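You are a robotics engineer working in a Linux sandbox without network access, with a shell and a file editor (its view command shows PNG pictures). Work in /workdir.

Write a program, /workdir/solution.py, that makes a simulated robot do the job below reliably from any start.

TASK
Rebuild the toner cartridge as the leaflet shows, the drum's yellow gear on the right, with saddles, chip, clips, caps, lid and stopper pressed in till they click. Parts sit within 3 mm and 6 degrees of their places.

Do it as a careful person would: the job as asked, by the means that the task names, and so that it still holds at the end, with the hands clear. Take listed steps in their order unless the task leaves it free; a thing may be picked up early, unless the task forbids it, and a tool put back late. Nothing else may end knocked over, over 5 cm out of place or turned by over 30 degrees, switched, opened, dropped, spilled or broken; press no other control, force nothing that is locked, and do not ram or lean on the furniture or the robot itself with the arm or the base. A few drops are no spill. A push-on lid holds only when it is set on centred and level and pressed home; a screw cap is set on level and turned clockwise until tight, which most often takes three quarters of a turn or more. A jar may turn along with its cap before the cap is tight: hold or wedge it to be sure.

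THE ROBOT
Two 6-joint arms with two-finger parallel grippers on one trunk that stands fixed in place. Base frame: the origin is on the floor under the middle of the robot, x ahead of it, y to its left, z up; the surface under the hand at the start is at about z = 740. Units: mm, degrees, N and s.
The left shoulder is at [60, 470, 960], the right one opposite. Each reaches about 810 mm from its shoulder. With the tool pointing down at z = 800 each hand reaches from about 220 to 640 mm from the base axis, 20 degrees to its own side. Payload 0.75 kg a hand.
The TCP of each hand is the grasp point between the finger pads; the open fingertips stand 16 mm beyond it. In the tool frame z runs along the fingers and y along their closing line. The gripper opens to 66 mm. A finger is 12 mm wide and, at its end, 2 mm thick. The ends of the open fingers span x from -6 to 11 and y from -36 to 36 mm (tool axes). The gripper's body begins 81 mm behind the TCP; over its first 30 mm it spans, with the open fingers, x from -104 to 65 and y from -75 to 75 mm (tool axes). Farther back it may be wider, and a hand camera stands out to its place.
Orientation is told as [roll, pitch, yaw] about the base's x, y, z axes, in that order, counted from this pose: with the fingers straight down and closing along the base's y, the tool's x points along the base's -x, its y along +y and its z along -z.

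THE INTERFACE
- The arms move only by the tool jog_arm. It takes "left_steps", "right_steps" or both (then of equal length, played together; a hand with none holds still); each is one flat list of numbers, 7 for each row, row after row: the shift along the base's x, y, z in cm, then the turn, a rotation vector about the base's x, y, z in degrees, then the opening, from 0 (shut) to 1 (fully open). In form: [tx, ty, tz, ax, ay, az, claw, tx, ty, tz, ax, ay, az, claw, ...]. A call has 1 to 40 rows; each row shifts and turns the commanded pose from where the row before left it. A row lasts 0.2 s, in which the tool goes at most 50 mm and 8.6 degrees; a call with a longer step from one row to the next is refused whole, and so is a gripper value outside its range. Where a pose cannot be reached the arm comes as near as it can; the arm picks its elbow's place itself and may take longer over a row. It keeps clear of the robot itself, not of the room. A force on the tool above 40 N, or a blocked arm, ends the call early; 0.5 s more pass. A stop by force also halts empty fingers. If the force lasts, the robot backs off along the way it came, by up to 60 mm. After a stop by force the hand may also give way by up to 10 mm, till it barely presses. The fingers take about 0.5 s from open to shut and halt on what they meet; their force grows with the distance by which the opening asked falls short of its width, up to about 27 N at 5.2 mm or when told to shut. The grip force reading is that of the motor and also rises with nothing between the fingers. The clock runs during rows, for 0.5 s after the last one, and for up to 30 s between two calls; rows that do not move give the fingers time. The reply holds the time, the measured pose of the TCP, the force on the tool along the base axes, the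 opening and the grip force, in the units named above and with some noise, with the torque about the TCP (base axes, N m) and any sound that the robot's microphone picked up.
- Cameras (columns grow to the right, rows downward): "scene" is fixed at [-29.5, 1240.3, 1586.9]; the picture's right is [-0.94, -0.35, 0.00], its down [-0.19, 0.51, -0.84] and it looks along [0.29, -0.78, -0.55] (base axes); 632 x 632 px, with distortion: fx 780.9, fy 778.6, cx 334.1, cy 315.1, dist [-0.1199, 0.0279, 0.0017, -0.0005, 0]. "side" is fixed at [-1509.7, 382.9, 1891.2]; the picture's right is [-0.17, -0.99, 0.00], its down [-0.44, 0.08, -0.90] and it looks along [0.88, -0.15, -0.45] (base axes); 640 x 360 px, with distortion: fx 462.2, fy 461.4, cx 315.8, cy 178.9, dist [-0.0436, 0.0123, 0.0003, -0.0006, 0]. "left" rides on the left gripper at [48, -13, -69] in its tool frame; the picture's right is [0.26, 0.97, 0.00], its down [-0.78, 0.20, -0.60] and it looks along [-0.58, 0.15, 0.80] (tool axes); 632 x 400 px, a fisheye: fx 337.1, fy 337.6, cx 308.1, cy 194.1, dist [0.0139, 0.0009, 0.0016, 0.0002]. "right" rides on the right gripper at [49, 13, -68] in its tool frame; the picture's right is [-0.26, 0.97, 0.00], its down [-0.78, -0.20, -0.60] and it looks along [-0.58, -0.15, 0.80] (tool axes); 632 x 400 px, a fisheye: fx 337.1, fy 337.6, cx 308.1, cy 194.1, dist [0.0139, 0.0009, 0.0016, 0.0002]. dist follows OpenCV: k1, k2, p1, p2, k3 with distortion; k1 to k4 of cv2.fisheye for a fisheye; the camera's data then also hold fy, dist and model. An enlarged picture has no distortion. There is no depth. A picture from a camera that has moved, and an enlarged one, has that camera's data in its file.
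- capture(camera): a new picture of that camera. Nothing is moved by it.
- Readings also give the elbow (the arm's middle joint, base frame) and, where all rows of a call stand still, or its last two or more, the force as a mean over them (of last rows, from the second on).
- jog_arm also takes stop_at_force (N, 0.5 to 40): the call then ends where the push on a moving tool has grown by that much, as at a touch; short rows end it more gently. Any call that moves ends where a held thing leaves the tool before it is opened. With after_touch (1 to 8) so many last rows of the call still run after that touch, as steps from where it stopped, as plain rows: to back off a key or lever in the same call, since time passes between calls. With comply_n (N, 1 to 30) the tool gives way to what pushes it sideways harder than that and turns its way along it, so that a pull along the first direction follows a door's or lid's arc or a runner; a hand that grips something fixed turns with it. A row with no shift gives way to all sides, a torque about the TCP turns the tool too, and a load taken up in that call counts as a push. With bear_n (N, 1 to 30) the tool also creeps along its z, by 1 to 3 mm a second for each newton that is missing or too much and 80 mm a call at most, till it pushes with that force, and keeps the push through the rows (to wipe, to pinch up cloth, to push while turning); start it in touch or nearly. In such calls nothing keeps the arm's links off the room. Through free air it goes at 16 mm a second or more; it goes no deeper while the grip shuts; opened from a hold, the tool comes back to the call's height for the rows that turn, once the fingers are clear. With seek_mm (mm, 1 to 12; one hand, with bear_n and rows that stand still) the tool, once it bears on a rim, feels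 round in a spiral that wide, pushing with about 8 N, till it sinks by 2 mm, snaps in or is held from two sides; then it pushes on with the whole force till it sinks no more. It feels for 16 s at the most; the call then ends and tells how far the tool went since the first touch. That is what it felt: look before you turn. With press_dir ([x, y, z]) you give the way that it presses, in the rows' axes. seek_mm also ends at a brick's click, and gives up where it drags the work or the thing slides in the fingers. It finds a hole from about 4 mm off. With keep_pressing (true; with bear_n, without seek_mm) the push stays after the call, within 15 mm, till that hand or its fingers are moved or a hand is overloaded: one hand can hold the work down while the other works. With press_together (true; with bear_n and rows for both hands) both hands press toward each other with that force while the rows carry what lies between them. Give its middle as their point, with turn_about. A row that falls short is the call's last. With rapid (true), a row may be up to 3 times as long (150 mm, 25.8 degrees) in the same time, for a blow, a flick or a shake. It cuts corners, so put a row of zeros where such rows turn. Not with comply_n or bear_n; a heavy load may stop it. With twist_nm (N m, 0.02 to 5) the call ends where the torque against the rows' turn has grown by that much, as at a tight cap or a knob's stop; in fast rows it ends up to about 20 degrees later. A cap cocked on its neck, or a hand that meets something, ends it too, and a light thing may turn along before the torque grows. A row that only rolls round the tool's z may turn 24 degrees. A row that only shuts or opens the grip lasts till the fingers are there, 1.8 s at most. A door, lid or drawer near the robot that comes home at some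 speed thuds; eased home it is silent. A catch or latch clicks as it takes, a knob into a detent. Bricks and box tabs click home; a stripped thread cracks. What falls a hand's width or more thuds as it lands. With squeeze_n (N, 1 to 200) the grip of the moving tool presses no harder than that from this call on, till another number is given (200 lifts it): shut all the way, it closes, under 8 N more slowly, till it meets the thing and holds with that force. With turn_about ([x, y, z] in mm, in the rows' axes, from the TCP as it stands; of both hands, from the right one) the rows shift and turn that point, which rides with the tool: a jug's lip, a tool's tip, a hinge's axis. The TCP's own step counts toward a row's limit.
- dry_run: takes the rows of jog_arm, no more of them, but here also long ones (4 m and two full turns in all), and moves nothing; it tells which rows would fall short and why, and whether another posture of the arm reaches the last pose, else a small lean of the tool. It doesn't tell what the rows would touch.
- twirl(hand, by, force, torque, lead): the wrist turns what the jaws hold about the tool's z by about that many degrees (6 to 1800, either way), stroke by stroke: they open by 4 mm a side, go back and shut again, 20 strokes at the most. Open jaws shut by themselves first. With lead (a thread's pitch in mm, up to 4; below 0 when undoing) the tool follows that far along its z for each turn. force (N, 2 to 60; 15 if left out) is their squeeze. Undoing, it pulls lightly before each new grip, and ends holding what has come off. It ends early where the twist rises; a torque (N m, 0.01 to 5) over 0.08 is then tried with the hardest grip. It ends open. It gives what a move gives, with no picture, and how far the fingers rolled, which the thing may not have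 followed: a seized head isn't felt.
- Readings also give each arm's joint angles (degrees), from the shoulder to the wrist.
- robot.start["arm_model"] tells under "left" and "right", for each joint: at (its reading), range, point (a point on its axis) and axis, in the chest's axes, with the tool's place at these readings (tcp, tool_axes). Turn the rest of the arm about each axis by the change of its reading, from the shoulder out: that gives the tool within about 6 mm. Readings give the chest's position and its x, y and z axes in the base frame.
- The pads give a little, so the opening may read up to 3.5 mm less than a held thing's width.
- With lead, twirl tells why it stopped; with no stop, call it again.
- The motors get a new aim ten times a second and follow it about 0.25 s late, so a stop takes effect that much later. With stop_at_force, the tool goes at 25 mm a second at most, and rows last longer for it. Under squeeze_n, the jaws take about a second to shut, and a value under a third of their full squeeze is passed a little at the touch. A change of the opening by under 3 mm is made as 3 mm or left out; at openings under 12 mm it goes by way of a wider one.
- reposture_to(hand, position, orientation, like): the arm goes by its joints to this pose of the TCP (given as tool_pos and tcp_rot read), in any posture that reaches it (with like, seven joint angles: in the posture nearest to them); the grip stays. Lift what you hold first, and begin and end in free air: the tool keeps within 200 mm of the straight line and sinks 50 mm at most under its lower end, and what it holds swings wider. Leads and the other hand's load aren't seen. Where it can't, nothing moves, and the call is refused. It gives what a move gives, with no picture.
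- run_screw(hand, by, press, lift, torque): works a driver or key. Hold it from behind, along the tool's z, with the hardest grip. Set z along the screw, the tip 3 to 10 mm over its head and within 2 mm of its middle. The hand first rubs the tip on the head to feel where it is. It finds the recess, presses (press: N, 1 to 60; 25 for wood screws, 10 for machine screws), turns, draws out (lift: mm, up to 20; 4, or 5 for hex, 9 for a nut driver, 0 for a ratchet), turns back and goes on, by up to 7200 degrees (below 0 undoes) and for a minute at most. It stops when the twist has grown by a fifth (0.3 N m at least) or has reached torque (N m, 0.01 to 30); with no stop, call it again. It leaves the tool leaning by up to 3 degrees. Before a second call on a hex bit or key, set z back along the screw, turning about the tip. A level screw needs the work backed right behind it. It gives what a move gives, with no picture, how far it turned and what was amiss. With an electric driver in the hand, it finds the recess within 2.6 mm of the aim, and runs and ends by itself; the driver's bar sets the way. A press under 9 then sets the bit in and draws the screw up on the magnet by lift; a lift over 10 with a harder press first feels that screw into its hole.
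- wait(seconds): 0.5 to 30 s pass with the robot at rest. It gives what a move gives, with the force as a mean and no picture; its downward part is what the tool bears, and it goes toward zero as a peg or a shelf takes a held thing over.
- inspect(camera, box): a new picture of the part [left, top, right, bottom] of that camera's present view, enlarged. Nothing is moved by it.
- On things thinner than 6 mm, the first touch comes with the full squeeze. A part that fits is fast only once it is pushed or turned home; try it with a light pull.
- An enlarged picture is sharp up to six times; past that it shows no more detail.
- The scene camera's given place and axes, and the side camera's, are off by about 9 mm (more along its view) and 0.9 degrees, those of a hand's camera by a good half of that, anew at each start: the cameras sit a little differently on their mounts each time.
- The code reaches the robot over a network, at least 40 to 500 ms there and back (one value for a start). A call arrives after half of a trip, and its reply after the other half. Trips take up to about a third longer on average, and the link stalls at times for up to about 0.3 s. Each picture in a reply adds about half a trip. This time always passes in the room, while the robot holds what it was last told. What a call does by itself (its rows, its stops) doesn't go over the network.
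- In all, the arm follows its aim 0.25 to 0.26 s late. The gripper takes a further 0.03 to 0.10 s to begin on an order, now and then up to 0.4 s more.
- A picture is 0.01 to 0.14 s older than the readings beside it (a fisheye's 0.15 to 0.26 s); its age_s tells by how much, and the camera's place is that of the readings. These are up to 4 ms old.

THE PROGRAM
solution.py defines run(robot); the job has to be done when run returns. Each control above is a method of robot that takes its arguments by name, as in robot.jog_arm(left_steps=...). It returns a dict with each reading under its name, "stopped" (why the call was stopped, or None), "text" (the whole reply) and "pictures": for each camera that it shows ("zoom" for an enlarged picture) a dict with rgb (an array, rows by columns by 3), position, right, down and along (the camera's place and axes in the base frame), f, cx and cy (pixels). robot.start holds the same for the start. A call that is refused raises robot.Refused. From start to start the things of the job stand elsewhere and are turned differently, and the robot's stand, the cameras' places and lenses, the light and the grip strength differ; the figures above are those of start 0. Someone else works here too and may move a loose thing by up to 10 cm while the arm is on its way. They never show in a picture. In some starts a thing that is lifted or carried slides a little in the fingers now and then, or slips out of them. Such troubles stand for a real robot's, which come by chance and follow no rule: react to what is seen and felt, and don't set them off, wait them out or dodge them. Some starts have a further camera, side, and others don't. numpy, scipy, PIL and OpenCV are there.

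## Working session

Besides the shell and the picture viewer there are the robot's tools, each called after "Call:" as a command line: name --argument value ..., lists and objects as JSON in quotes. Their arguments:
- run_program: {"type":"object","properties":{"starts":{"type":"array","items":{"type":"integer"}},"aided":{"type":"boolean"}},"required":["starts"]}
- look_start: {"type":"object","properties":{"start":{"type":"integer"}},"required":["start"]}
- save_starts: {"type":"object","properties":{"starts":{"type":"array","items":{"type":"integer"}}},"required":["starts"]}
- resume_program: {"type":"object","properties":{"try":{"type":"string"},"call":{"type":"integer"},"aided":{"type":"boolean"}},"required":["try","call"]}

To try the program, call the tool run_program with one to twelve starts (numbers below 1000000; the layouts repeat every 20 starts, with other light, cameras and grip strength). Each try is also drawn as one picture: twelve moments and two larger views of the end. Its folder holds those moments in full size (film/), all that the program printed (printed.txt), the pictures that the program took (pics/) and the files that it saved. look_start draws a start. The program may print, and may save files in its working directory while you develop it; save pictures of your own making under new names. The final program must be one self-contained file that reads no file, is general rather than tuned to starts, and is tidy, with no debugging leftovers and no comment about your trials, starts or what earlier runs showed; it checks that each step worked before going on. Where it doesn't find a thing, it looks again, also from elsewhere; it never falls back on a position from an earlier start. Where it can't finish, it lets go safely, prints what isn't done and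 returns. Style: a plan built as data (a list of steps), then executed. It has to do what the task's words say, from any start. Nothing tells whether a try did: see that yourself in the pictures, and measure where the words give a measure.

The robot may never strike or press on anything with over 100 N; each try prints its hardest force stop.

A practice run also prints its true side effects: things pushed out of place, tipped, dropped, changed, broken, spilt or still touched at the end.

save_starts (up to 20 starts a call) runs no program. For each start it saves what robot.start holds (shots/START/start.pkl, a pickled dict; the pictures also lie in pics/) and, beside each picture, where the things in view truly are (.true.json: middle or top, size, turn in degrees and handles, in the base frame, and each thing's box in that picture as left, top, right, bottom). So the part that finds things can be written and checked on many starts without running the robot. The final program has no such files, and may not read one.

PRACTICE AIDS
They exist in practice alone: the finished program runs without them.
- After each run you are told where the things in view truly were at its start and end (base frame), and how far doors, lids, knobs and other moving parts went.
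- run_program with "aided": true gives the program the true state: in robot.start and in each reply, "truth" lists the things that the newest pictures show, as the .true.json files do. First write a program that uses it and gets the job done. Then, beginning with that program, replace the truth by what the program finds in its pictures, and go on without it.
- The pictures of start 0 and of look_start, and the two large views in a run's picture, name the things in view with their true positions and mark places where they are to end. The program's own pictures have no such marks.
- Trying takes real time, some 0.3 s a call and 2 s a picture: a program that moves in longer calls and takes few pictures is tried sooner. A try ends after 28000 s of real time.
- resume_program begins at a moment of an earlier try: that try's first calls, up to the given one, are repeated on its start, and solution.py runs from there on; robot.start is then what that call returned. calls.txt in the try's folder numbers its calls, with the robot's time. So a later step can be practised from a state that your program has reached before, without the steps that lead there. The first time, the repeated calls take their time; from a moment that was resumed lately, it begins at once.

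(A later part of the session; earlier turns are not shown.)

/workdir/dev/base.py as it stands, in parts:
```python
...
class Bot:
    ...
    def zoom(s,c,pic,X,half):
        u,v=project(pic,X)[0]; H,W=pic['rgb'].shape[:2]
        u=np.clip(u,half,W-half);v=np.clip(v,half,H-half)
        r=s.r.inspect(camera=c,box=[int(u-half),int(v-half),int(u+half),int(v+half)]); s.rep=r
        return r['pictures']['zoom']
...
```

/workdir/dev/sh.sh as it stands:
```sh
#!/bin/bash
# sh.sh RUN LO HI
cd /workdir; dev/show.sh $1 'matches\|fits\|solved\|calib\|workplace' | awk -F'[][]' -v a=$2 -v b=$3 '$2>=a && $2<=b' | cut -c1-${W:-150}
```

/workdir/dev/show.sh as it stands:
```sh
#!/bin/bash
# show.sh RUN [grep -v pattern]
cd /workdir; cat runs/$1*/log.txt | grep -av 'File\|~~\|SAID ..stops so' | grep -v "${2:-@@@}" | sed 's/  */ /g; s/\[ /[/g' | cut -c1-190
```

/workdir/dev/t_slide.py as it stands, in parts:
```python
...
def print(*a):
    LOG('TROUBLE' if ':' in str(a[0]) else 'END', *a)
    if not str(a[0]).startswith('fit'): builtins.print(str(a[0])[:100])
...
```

```bash
cd /workdir; cat dev/src/50_vision.py | sed -n 150,338p
```

```text
            points = solid.skin[thinned(shown[solid.paints[shown] == paint], 150)]
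            points = apply(pose, points[~solid.hides(eye, points)])
            u, v = self.project(points[self.sees(points, solid)]).round().astype(int).T
            shares += [self.paints[instead or paint][v, u].mean(dtype=float)] if len(u) > 3 else []
        return np.mean(shares) if shares else 0.0


def in_line(eye, points, centre, radius):
    rays = points - eye
    share = np.clip(rays @ (centre - eye) / (rays * rays).sum(1), 0, 1)
    return np.linalg.norm(eye + rays * share[:, None] - centre, axis=1).min() < radius


def moved_about(pose, pivot, step):
    return nudge(shift(pivot), step) @ shift(-pivot) @ pose


# A solid at a guessed pose, from which it may differ by about slack (mm and degrees along the axes).
Model = namedtuple('Model', 'solid pose slack axes', defaults=(np.eye(3),))
CAMERA_SLACK = (2, 2, 2, 0.4, 0.4, 0.4)


def edge_terms(shot, points, along, pose, reach, pivots):
    """For edge points of a posed solid: how they move across their edges with a step about each pivot, how far off
    the picture has them and how clearly, the width and the noise of that search, and their weight."""
    world = apply(pose, points)
    uv, normals = shot.place(points, along, pose)
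    scale = shot.scale(world.mean(0))
    noise = 0.5 + 0.1 * scale
    span = int(np.clip(reach * scale, 2 * noise + 2, 30))
    off, clear = shot.offsets(uv, normals, span)
    pull = np.stack([((shot.project(world + 0.01 * e) - uv) * normals).sum(1) * 100 for e in np.eye(3)], 1)
    return ([np.c_[pull, np.radians(np.cross(world - pivot, pull))] for pivot in pivots],
            np.c_[off, clear, np.tile([span / 4, noise, 8 / np.sqrt(len(off))], (len(off), 1))])


def fit_all(models, shots, reach, loose=False):
    """Draw the models' edges onto those in the shots, from up to reach mm off; if loose, the cameras after the first
    may be a little off too. Returns each model's pose and the share of its edges that was found."""
    centre = apply(models[0].pose, models[0].solid.middle)
    starts = [m.pose @ shift(m.solid.middle) for m in models] + [shift(centre)] * len(shots)
    slacks = [m.slack for m in models] + [np.array(CAMERA_SLACK) * (1 if loose and k else 1e-3) for k in range(len(shots))]
    weigh = block_diag(*[np.kron(np.eye(2), axes.T) / np.asarray(slack, float)[:, None]
                         for axes, slack in zip([m.axes for m in models] + [np.eye(3)] * len(shots), slacks)])
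    places, pairs = list(starts), list(product(range(len(models)), range(len(shots))))
    cameras = [len(models) + [tuple(other.eye) for other in shots].index(tuple(shot.eye)) for shot in shots]
    for stage, share in enumerate((1, 0.8, 0.6, 0.4, 0.25, 0.15, 0.1, 0.1)):
        terms = []
        poses = {(m, k): shift(centre) @ inv(places[cameras[k]]) @ places[m] @ shift(-models[m].solid.middle) for m, k in pairs}
        if stage in (0, 4):
            edges = {(m, k): shots[k].edges(models[m].solid, poses[m, k], 900) for m, k in pairs}
        for (m, k), (points, along) in edges.items():
            if len(points) >= 20:
                pulls, rest = edge_terms(shots[k], points, along, poses[m, k], reach * share, [places[m][:3, 3], centre])
                J = np.zeros((len(points), len(places), 6))
                J[:, m], J[:, cameras[k]] = pulls[0], -pulls[1]
                terms.append(np.c_[J.reshape(len(J), -1), rest, np.full(len(J), m)])
        if not terms:
            return [(m.pose, 0.0) for m in models]
        terms = np.concatenate(terms)
        J, (off, clear, width, noise, weight, owner) = terms[:, :-6], terms[:, -6:].T
        back = weigh @ np.ravel([step_between(place, start) for place, start in zip(places, starts)])
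        step = np.zeros(len(back))
        for _ in range(5):
            w = clear * weight / noise ** 2 / (1 + ((off - J @ step) / width) ** 2) / 4
            step = np.linalg.solve((J.T * w) @ J + weigh.T @ weigh, (J.T * w) @ off + weigh.T @ back)
        places = [nudge(place, s) for place, s in zip(places, step.reshape(-1, 6))]
    found = (np.abs(off - J @ step) < noise + 0.2) * np.minimum(2 * clear, 1) * weight
    return [(place @ shift(-model.solid.middle), found[owner == m].sum() / (weight[owner == m].sum() + 1e-9))
            for m, (model, place) in enumerate(zip(models, places))]


def fit(solid, pose, shots, slack, reach):
    return fit_all([Model(solid, pose, slack)], shots, reach)[0]


def distance(solid, a, b):
    """How far apart a solid's corners are, on average, at two poses."""
    return np.linalg.norm(apply(a - b, solid.corners), axis=1).mean()


def best_fit(model, guesses, shots, reach):
    """The best of the fits from the model's own pose and from other guesses: by the share and the number of the edges
    that were found, by the colours, and by how near it stays to the model's pose."""
    def merit(pose, found):
        shown = sum(len(shot.edges(model.solid, pose, 900)[0]) for shot in shots)
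        colours = np.mean([shot.colour_match(model.solid, pose) for shot in shots])
        return found + 0.1 * np.log(shown + 1) + 0.25 * colours - min(0.012 * distance(model.solid, pose, model.pose), 0.08)

    fits = [fit_all([model._replace(pose=pose)], shots, reach)[0] for pose in [model.pose, *guesses]]
    LOG('      fits', np.array([found for _, found in fits]))
    return max(fits, key=lambda result: merit(*result)) if len(fits) > 1 else fits[0]


def slide(solid, guesses, shot, reach, normal=Z):
    """Shift each guessed pose by up to reach mm in a plane to where its edges match best; the best come first."""
    shown, _ = shot.edges(solid, guesses[0], 100)
    scale = min(shot.scale(apply(guesses[0], shown.mean(0) if len(shown) else solid.middle)), 30)
    step = max(2, round(scale * (2.0 if solid.radius > 50 else 0.8)))
    span = int(np.ceil(reach * scale / step))
    maps = shot.edge_maps(step)
    windows = np.lib.stride_tricks.sliding_window_view(
        np.pad(maps, ((0, 0), (span, span), (span, span)), constant_values=0.15), (2 * span + 1,) * 2, (1, 2))
    results = []
    for pose in guesses:
        points, along = shot.edges(solid, pose, 150 + int(solid.radius))
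        if len(points) >= 20:
            uv, normals = shot.place(points, along, pose)
            facing = np.round(np.arctan2(normals[:, 1], normals[:, 0]) / (np.pi / 8)).astype(int) % 8
            u, v = np.minimum(uv // step, np.array(maps.shape[:0:-1]) - 1).astype(int).T
            match = windows[facing, v, u].mean(0)
            wanted = (np.array(np.unravel_index(match.argmax(), match.shape))[::-1] - span) * step
            centre = apply(pose, points.mean(0))
            pull = (shot.project(centre + np.eye(3)) - shot.project(centre)).T
            results.append((match.max(), shift(np.linalg.solve(np.r_[pull, [normal]], np.r_[wanted, 0])) @ pose))
    return [pose for _, pose in sorted(results, key=lambda result: -result[0])]


CELL, CORNER, CELLS = 2.5, np.array([150, -600.0]), (256, 480)


def table_cells(height):
    return np.c_[np.indices(CELLS).reshape(2, -1).T * CELL + CORNER, np.full(np.prod(CELLS), height)]


def chart(shots, height, paints, known=()):
    """The table from above, at a height: how likely each paint is in each cell, the known bodies left out."""
    cells = table_cells(height)
    sums, weights = np.zeros((len(paints), *CELLS), 'f4'), np.full(CELLS, 1e-6, 'f4')
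    for shot in shots:
        free = np.ones(shot.size[::-1], 'f4')
        for solid, pose, _ in known:
            uv = shot.project(apply(pose, solid.probes))
            u, v = uv[((uv >= 0) & (uv < shot.size)).all(1)].astype(int).T
            free[v, u] = 0
        free = cv2.erode(free, np.ones((7, 7)))
        coarse = cells.reshape(*CELLS, 3)[2::4, 2::4]
        seen = shot.sees(coarse.reshape(-1, 3)).reshape(coarse.shape[:2]).astype('u1')
        nearness = (300 / np.linalg.norm(coarse - shot.eye, axis=2)) ** 6
        weight = (cv2.erode(seen, np.ones((3, 3))) * nearness).repeat(4, 0).repeat(4, 1)
        uv = shot.project(cells).reshape(*CELLS, 2).astype('f4')
        sums += np.array([cv2.remap(shot.paints[name] * free, uv, None, cv2.INTER_LINEAR) for name in paints]) * weight
        weights += weight
    return dict(zip(paints, sums / (weights + 0.01)))


def table_edge(shots):
    """The x along which the pictures change most: the table's front edge."""
    xs = np.arange(178, 340, 2.0)
    points = np.array([(x, y, TABLE) for x in xs for y in range(-440, 441, 8)])
    change, count = 0, 1e-6
    for shot in shots:
        sides = (shot.project(points + X * d).reshape(len(xs), -1, 2).astype('f4') for d in (-4, 4))
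        before, behind = (cv2.remap(shot.image, uv, None, cv2.INTER_LINEAR) for uv in sides)
        seen = shot.sees(points).reshape(len(xs), -1)
        change += (seen * np.minimum(np.linalg.norm(before - behind, axis=2), 0.15)).sum(1)
        count += seen.sum(1)
    return xs[np.argmax(change / count)]


def sightings(solid, rest, shots, count, known=(), allowed=True):
    """The poses at which the shots look most like this solid in this rest, with their scores."""
    eye = apply(inv(rest), Z * 1e4)
    top = np.flatnonzero(((solid.normals @ rest[2, :3]) > 0.6) & solid.paints.astype(bool))
    top = top[~solid.hides(eye, solid.skin[top])]
    points, paints = apply(rest, solid.skin[top]), solid.paints[top]
    names, areas = np.unique(paints, return_counts=True)
    shares = areas ** 0.3 / (areas ** 0.3).sum()
    samples = [(name, p[:2], share / min(area, 40)) for name, area, share in zip(names, areas, shares)
               for p in points[paints == name][np.random.default_rng(0).permutation(area)[:40]]]
    half = np.abs(apply(rest, solid.corners)[:, :2]).max(0) + 9
    samples += [(names[areas.argmax()], half * (s, k)[::order], -1 / 40)
                for s in np.linspace(-1, 1, 10) for k in (-1, 1) for order in (1, -1)]
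    pad = int(np.linalg.norm(half) / CELL) + 2
    maps = {name: np.pad(m, pad) for name, m in chart(shots, points[:, 2].mean() - 2, names, known).items()}
    best, yaws = np.full(CELLS, -1.0, 'f4'), np.zeros(CELLS)
    for yaw in np.arange(0, 360, np.clip(400 / solid.radius, 3, 45)):
        score, R = np.zeros(CELLS, 'f4'), turn(Z * yaw)[:2, :2]
        for name, point, weight in samples:
            i, j = (R @ point / CELL).round().astype(int) + pad
            score += np.float32(weight) * maps[name][i:i + CELLS[0], j:j + CELLS[1]]
        yaws[score > best] = yaw
        best = np.maximum(best, score)
    found, best = [], np.where(allowed, best, -1)
    for _ in range(count):
        i, j = np.unravel_index(best.argmax(), CELLS)
        found.append((best[i, j], shift(*(CORNER + CELL * np.array([i, j])), 0) @ turn(Z * yaws[i, j]) @ rest))
        cv2.circle(best, (int(j), int(i)), int(min(half.max(), 40) / CELL), -1, -1)
    return found
```

```bash
cd /workdir; d=$(ls -d runs/059_start162*); ls $d; ls $d/pics | sed -n 1,400p | tr '\n' ' ' | cut -c1-3000; grep -n "409\|410\|411" $d/calls.txt | head
```

```text
calls.txt
dump.pkl
film
film.png
log.txt
pics
printed.txt
solution.py
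state0076.pkl
state0146.pkl
state0350.pkl
state0386.pkl
state0973.pkl
000_left.json 000_left.png 000_right.json 000_right.png 000_scene.json 000_scene.png 007_zoom.json 007_zoom.png 008_zoom.json 008_zoom.png 012_left.json 012_left.png 021_right.json 021_right.png 024_right.json 024_right.png 028_right.json 028_right.png 036_zoom.json 036_zoom.png 037_left.json 037_left.png 038_zoom.json 038_zoom.png 042_zoom.json 042_zoom.png 046_zoom.json 046_zoom.png 052_zoom.json 052_zoom.png 056_zoom.json 056_zoom.png 060_zoom.json 060_zoom.png 064_zoom.json 064_zoom.png 072_zoom.json 072_zoom.png 076_zoom.json 076_zoom.png 080_zoom.json 080_zoom.png 083_zoom.json 083_zoom.png 087_zoom.json 087_zoom.png 091_zoom.json 091_zoom.png 096_zoom.json 096_zoom.png 1002_left.json 1002_left.png 1004_left.json 1004_left.png 1006_left.json 1006_left.png 1009_left.json 1009_left.png 1015_left.json 1015_left.png 1018_left.json 1018_left.png 1020_left.json 1020_left.png 1025_right.json 1025_right.png 1027_right.json 1027_right.png 1029_right.json 1029_right.png 102_zoom.json 102_zoom.png 1032_right.json 1032_right.png 1035_right.json 1035_right.png 1037_right.json 1037_right.png 1039_right.json 1039_right.png 108_left.json 108_left.png 110_left.json 110_left.png 114_left.json 114_left.png 116_left.json 116_left.png 118_left.json 118_left.png 121_left.json 121_left.png 124_left.json 124_left.png 130_right.json 130_right.png 132_right.json 132_right.png 136_right.json 136_right.png 138_right.json 138_right.png 140_right.json 140_right.png 144_right.json 144_right.png 146_right.json 146_right.png 152_zoom.json 152_zoom.png 154_zoom.json 154_zoom.png 156_zoom.json 156_zoom.png 160_zoom.json 160_zoom.png 162_zoom.json 162_zoom.png 164_zoom.json 164_zoom.png 166_zoom.json 166_zoom.png 168_zoom.json 168_zoom.png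 171_zoom.json 171_zoom.png 173_zoom.json 173_zoom.png 175_zoom.json 175_zoom.png 177_zoom.json 177_zoom.png 179_zoom.json 179_zoom.png 181_zoom.json 181_zoom.png 184_zoom.json 184_zoom.png 187_zoom.json 187_zoom.png 192_zoom.json 192_zoom.png 200_zoom.json 200_zoom.png 203_zoom.json 203_zoom.png 211_zoom.json 211_zoom.png 216_zoom.json 216_zoom.png 219_zoom.json 219_zoom.png 227_zoom.json 227_zoom.png 232_zoom.json 232_zoom.png 236_zoom.json 236_zoom.png 248_zoom.json 248_zoom.png 254_zoom.json 254_zoom.png 255_zoom.json 255_zoom.png 258_zoom.json 258_zoom.png 259_zoom.json 259_zoom.png 270_zoom.json 270_zoom.png 276_zoom.json 276_zoom.png 281_zoom.json 281_zoom.png 291_zoom.json 291_zoom.png 297_zoom.json 297_zoom.png 299_zoom.json 299_zoom.png 308_zoom.json 308_zoom.png 313_zoom.json 313_zoom.png 316_zoom.json 316_zoom.png 326_zoom.json 326_zoom.png 341_zoom.json 341_zoom.png 344_zoom.json 344_zoom.png 351_zoom.json 351_zoom.png 356_zoom.json 356_zoom.png 364_zoom.json 364_zoom.png 367_zoom.json 367_zoom.png 372_zoom.json 372_zoom.png 377_zoom.json 377_zoom.png 378_zoom.json 378_zoom.png 383_zoom.json 383_zoom.png 384_zoom.json 384_zoom.png 385_zoom.json 385_zoom.png 400_zoom.json 400_zoom.png 406_zoom.json 406_zoom.png 413_zoom.json 413_
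396:396 1411.8 s jog_arm
397:397 1411.8 s inspect
409:409 1434.0 s jog_arm
410:410 1435.0 s jog_arm
411:411 1435.0 s inspect
922:922 3409.5 s jog_arm
923:923 3409.6 s capture
```

```bash
cd /workdir; d=$(ls -d runs/059_start162*); ls $d/pics | grep png | tr '\n' ' ' | grep -o '\b[45][0-9][0-9]_[a-z]*' | tr '\n' ' '; python3 - <<'E'
import cv2,glob,numpy as np
d=glob.glob('/workdir/runs/059_start162*')[0]
ims=[]
import os
fs=sorted(f for f in glob.glob(d+'/pics/*zoom.png') if 440<=int(os.path.basename(f).split('_')[0])<=540)
print([os.path.basename(f) for f in fs])
for f in fs[:12]:
    im=cv2.imread(f); im=cv2.resize(im,(480,480)); cv2.putText(im,os.path.basename(f),(5,20),0,0.7,(0,0,255),2); ims.append(im)
while len(ims)%4: ims.append(ims[0]*0)
cv2.imwrite('/workdir/dev/m.png',np.vstack([np.hstack(ims[i:i+4]) for i in range(0,len(ims),4)]))
E
```

```text
400_zoom 406_zoom 413_zoom 417_zoom 418_zoom 423_zoom 424_zoom 425_zoom 438_zoom 443_zoom 449_zoom 452_zoom 453_zoom 455_zoom 456_zoom 464_zoom 465_zoom 471_zoom 474_zoom 488_zoom 506_zoom 526_zoom 529_left 532_left 538_right 544_left 546_left 549_left 552_left 555_left 558_left 563_right 565_right 568_right 570_right 573_right 575_right 578_right 585_zoom 588_left 590_left 592_left 596_left 599_left ['443_zoom.png', '449_zoom.png', '452_zoom.png', '453_zoom.png', '455_zoom.png', '456_zoom.png', '464_zoom.png', '465_zoom.png', '471_zoom.png', '474_zoom.png', '488_zoom.png', '506_zoom.png', '526_zoom.png']
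```

View /workdir/dev/m.png

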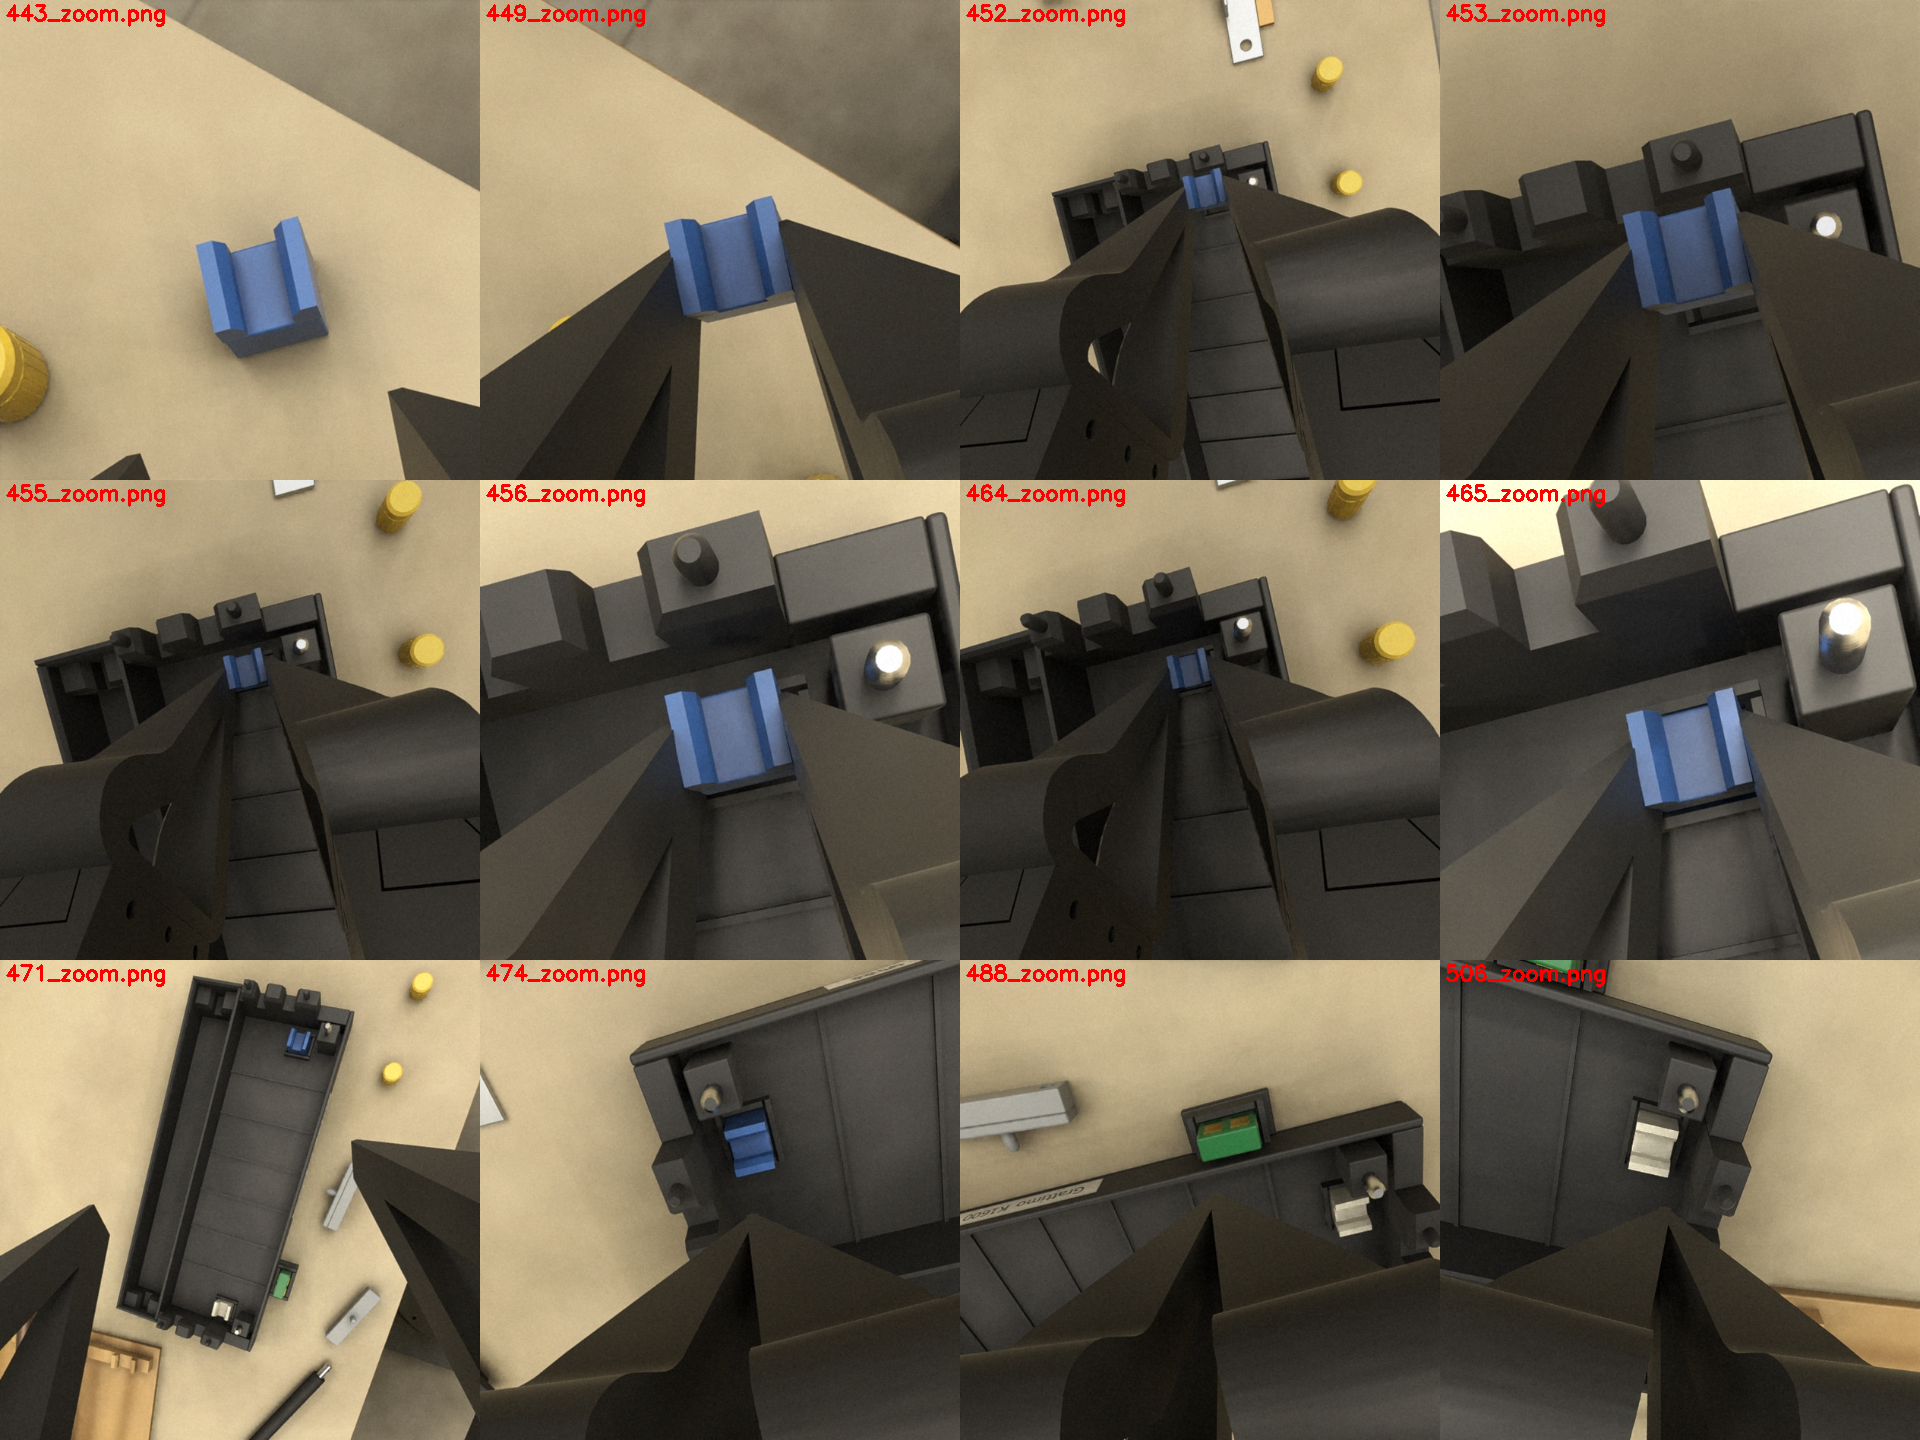

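```bash
cd /workdir; python3 - <<'E'
import cv2,glob,numpy as np,os
d=glob.glob('/workdir/runs/059_start162*')[0]
def crop(n,cx,cy,h):
    im=cv2.imread(d+'/pics/%s_zoom.png'%n); H,W=im.shape[:2]; print(n,W,H)
    x,y=int(cx*W),int(cy*H); h=int(h*W)
    c=im[max(0,y-h):y+h,max(0,x-h):x+h]; c=cv2.resize(c,(600,600),interpolation=cv2.INTER_CUBIC)
    c=(255*(c/255.)**0.6).astype('u1')
    cv2.putText(c,n,(5,20),0,0.7,(0,0,255),2); return c
ims=[crop('471',.62,.17,.1),crop('474',.56,.37,.16),crop('506',.44,.37,.16)]
im=cv2.imread(d+'/pics/526_zoom.png'); ims2=[cv2.resize(im,(600,600))]
for n in ('585',):
    im=cv2.imread(d+'/pics/%s_zoom.png'%n); ims2.append(cv2.resize(im,(600,600)))
ims2.append(crop('465',.52,.55,.25))
cv2.imwrite('/workdir/dev/m.png',np.vstack([np.hstack(ims),np.hstack(ims2)]))
E
W=170 dev/sh.sh 059_start162 471 560; cat runs/059_start162/printed.txt | tail -40
```

```text
471 632 632
474 632 632
506 632 632
465 632 632
[471] find shell 0.71 [0.74 0.35 0.64 -0.18 0.14 0.25]
[523] TROUBLE fit the blue saddle: the blue saddle is nowhere to be seen
[525] STEP 4 fit the blue saddle
[528] find shell 0.71 [0.8 0.58 0.52 0.14 -0.16 0.08]
Not done: fit the blue saddle, fit the charge roller, fit the developer roller, fit the drum, fit th
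```

View /workdir/dev/m.png

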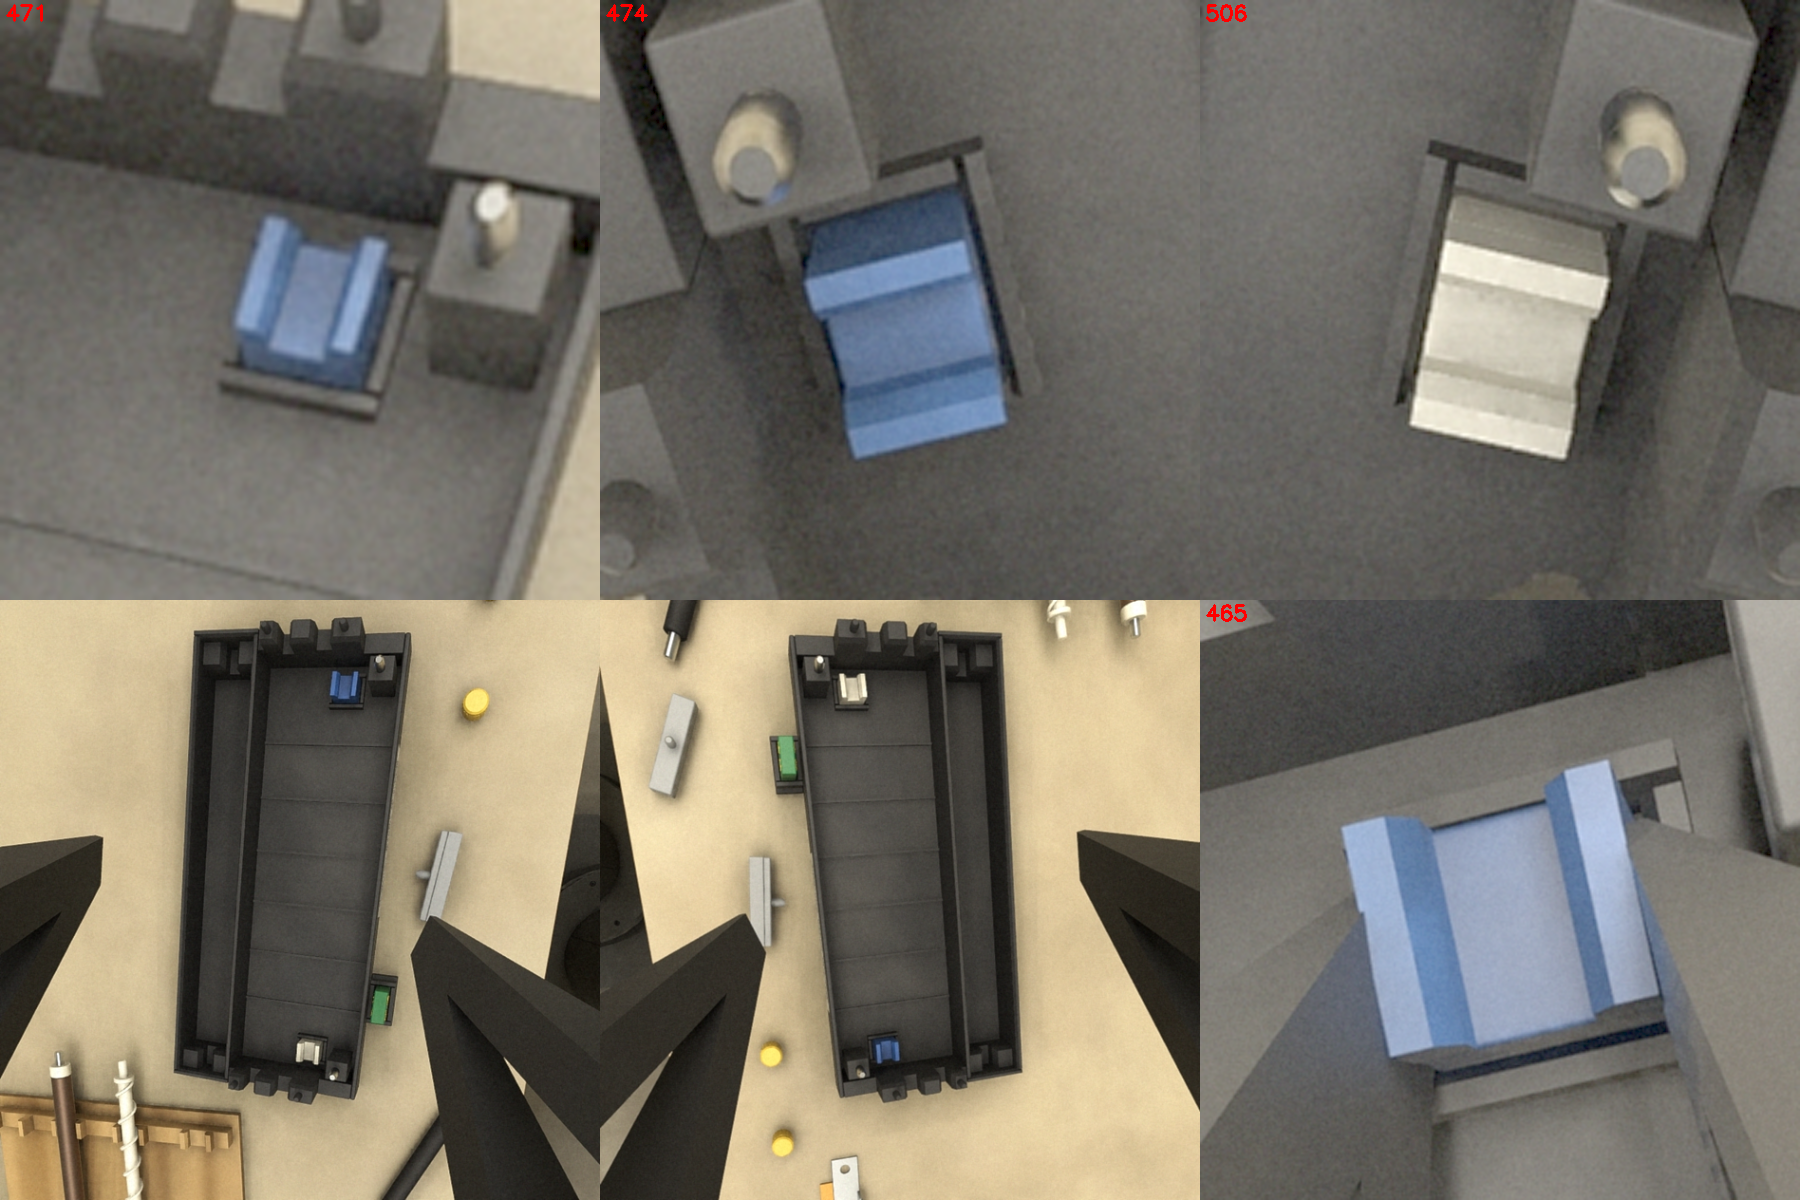

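```bash
cd /workdir; for f in runs/0[3-5]*/log.txt; do if grep -q "heard:.*pop\|pushed home" $f; then echo "== $f"; grep -n "heard:.*pop\|pushed home" $f | cut -c1-150; fi; done 2>/dev/null | head -120
```

```text
== runs/036_start41/log.txt
224:[353]     SAID ['heard: pop']
== runs/039_start40/log.txt
762:[886]     SAID ['heard: pop']
== runs/040_start47/log.txt
809:[842]     SAID ['heard: pop']
== runs/040_start48/log.txt
878:[910]     SAID ['heard: pop']
== runs/042_start46/log.txt
892:[831]     SAID ['heard: pop']
912:[848]   pushed home cap True [-0.25 -0.74  0.09]
== runs/042_start48/log.txt
798:[743]     SAID ['heard: pop']
== runs/044_start68/log.txt
852:[807]     SAID ['heard: pop']
873:[826]   pushed home cap True [-0.27 -0.12 -0.38]
== runs/044_start71/log.txt
841:[803]     SAID ['heard: pop']
892:[838]     SAID ['heard: pop']
1000:[925]   pushed home clip True [ 0.11 -0.83  0.87]
== runs/044_start83/log.txt
431:[422]   pushed home white saddle True [ 1.96 -1.77  6.49]
== runs/046_start74/log.txt
802:[735]     SAID ['heard: pop']
822:[758]   pushed home cap True [ 2.01 -1.09  0.27]
== runs/046_start80/log.txt
421:[416]   pushed home blue saddle True [1.28 1.3  5.72]
== runs/049_start87/log.txt
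895:[853]     SAID ['heard: pop']
== runs/050_start117/log.txt
372:[384]   pushed home white saddle True [0.56 0.17 0.54]
== runs/050_start93/log.txt
884:[807]     SAID ['heard: pop']
== runs/051_start105/log.txt
807:[788]     SAID ['heard: pop']
== runs/051_start123/log.txt
405:[428]     SAID ['heard: pop']
423:[449]   pushed home blue saddle True [1.54 1.38 5.9 ]
== runs/051_start130/log.txt
411:[410]   pushed home white saddle True [ 2.53 -2.19  6.26]
482:[484]   pushed home blue saddle True [1.42 0.99 6.67]
== runs/053_start113/log.txt
806:[771]     SAID ['heard: pop']
== runs/054_start134/log.txt
728:[688]   pushed home stopper True [ 0.22 -0.59  0.45]
== runs/054_start135/log.txt
1009:[967]   pushed home cap True [-0.34  0.39  0.99]
== runs/056_start141/log.txt
406:[404]   pushed home blue saddle True [1.82 1.44 6.04]
== runs/056_start150/log.txt
416:[412]     SAID ['heard: pop']
432:[429]   pushed home white saddle True [ 2.02 -1.08  6.65]
== runs/059_start156/log.txt
756:[703]     SAID ['heard: pop']
== runs/059_start162/log.txt
422:[410]     SAID ['heard: pop']
442:[432]   pushed home blue saddle False [2.67 0.64 0.54]
452:[446]   pushed home chip False [ 0.24 -1.84  0.5 ]
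465:[464]   pushed home white saddle False [0.51 0.47 0.91]
```

```bash
cd /workdir; grep -h -B3 "TROUBLE.*stopped" runs/04[4-9]*/log.txt runs/05*/log.txt | grep -v "fits\|matches" | cut -c1-170 | head -120; grep -h "stopped" runs/057*/printed.txt | cut -c1-200
```

```text
[574]     in hand developer roller 0.7 [-7.15 -1.11 -3.02 -0.07 -0.17  0.16] 11.8 True
[575]     SAID ['stopped in row 7 (right hand): the held thing left the tool; the commanded pose is now the measured one']
[575] TROUBLE fit the developer roller: the right arm was stopped: stopped in row 7 (right hand): the held thing left the tool; the commanded pose is now the measured one
--
[449]     close in 0.79 [1.04 0.06 0.79]
[450]     gripped 10.9 12 [0.1  0.1  0.7  0.3  0.15 0.38]
[451]     SAID ['stopped in row 10 (left hand): the held thing left the tool; the commanded pose is now the measured one']
[451] TROUBLE fit the charge roller: the left arm was stopped: stopped in row 10 (left hand): the held thing left the tool; the commanded pose is now the measured one
--
[321]     in hand chip 0.97 [-0.02  0.03  0.03 -0.07 -0.14 -0.21] 18.8 True
[321]     joint 0.71 0.92 [ 0.19 -0.11 -0.01 -0.01 -0.02 -0.04]
[328]     SAID ['stopped in row 8 (left hand): the held thing left the tool; the commanded pose is now the measured one']
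[328] TROUBLE fit the chip: the left arm was stopped: stopped in row 8 (left hand): the held thing left the tool; the commanded pose is now the measured one
--
[917]     in hand cover 0.92 [ 0.32 -0.07 -0.39  0.08  0.03  0.05] 47.3 True
[918]     SAID ['stopped in row 11 (right hand): the held thing left the tool; the commanded pose is now the measured one']
[918] TROUBLE fit the cover: the right arm was stopped: stopped in row 11 (right hand): the held thing left the tool; the commanded pose is now the measured one
--
[831]     press 16 [ 1.11 -0.29 -2.65] [-5.7 -4.8 26. ] 51.3
[832]     press 20 [ 1.29 -0.31 -5.18] [-6.8 -4.1 31.7] 51.5
[833]     SAID ['stopped in row 3 (right hand): the force on the tool passed its limit at 40 N (the readings are from after the stop); the commanded pose is now the measu
[833] TROUBLE fit the cap: the right arm was stopped: stopped in row 3 (right hand): the force on the tool passed its limit at 40 N (the readings are from after the stop)
--
[861]     close in 0.57 [-0.93  0.08  0.38]
[862]     gripped 47.2 48 [ 1.09  0.65  0.59 -0.04 -0.11  0.22]
[863]     SAID ['stopped in row 18 (right hand): the held thing left the tool; the commanded pose is now the measured one']
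[863] TROUBLE fit the cover: the right arm was stopped: stopped in row 18 (right hand): the held thing left the tool; the commanded pose is now the measured one
--
[676]     close in -0.43 [ 0.11  0.68 -0.43]
[677]     gripped 1.3 1.6 [-0.62 -0.18 -0.44 -0.21  0.22  0.19]
[678]     SAID ['stopped in row 10 (right hand): the held thing left the tool; the commanded pose is now the measured one']
[678] TROUBLE fit the wiper: the right arm was stopped: stopped in row 10 (right hand): the held thing left the tool; the commanded pose is now the measured one
--
[938]     in hand cover 0.96 [ 0.69 -0.05  0.14 -0.26 -0.01 -0.27] 47.2 True
[939]     SAID ['heard: thud', 'stopped in row 10 (right hand): the held thing left the tool; the commanded pose is now the measured one']
[939] TROUBLE fit the cover: the right arm was stopped: stopped in row 10 (right hand): the held thing left the tool; the commanded pose is now the measured one
```

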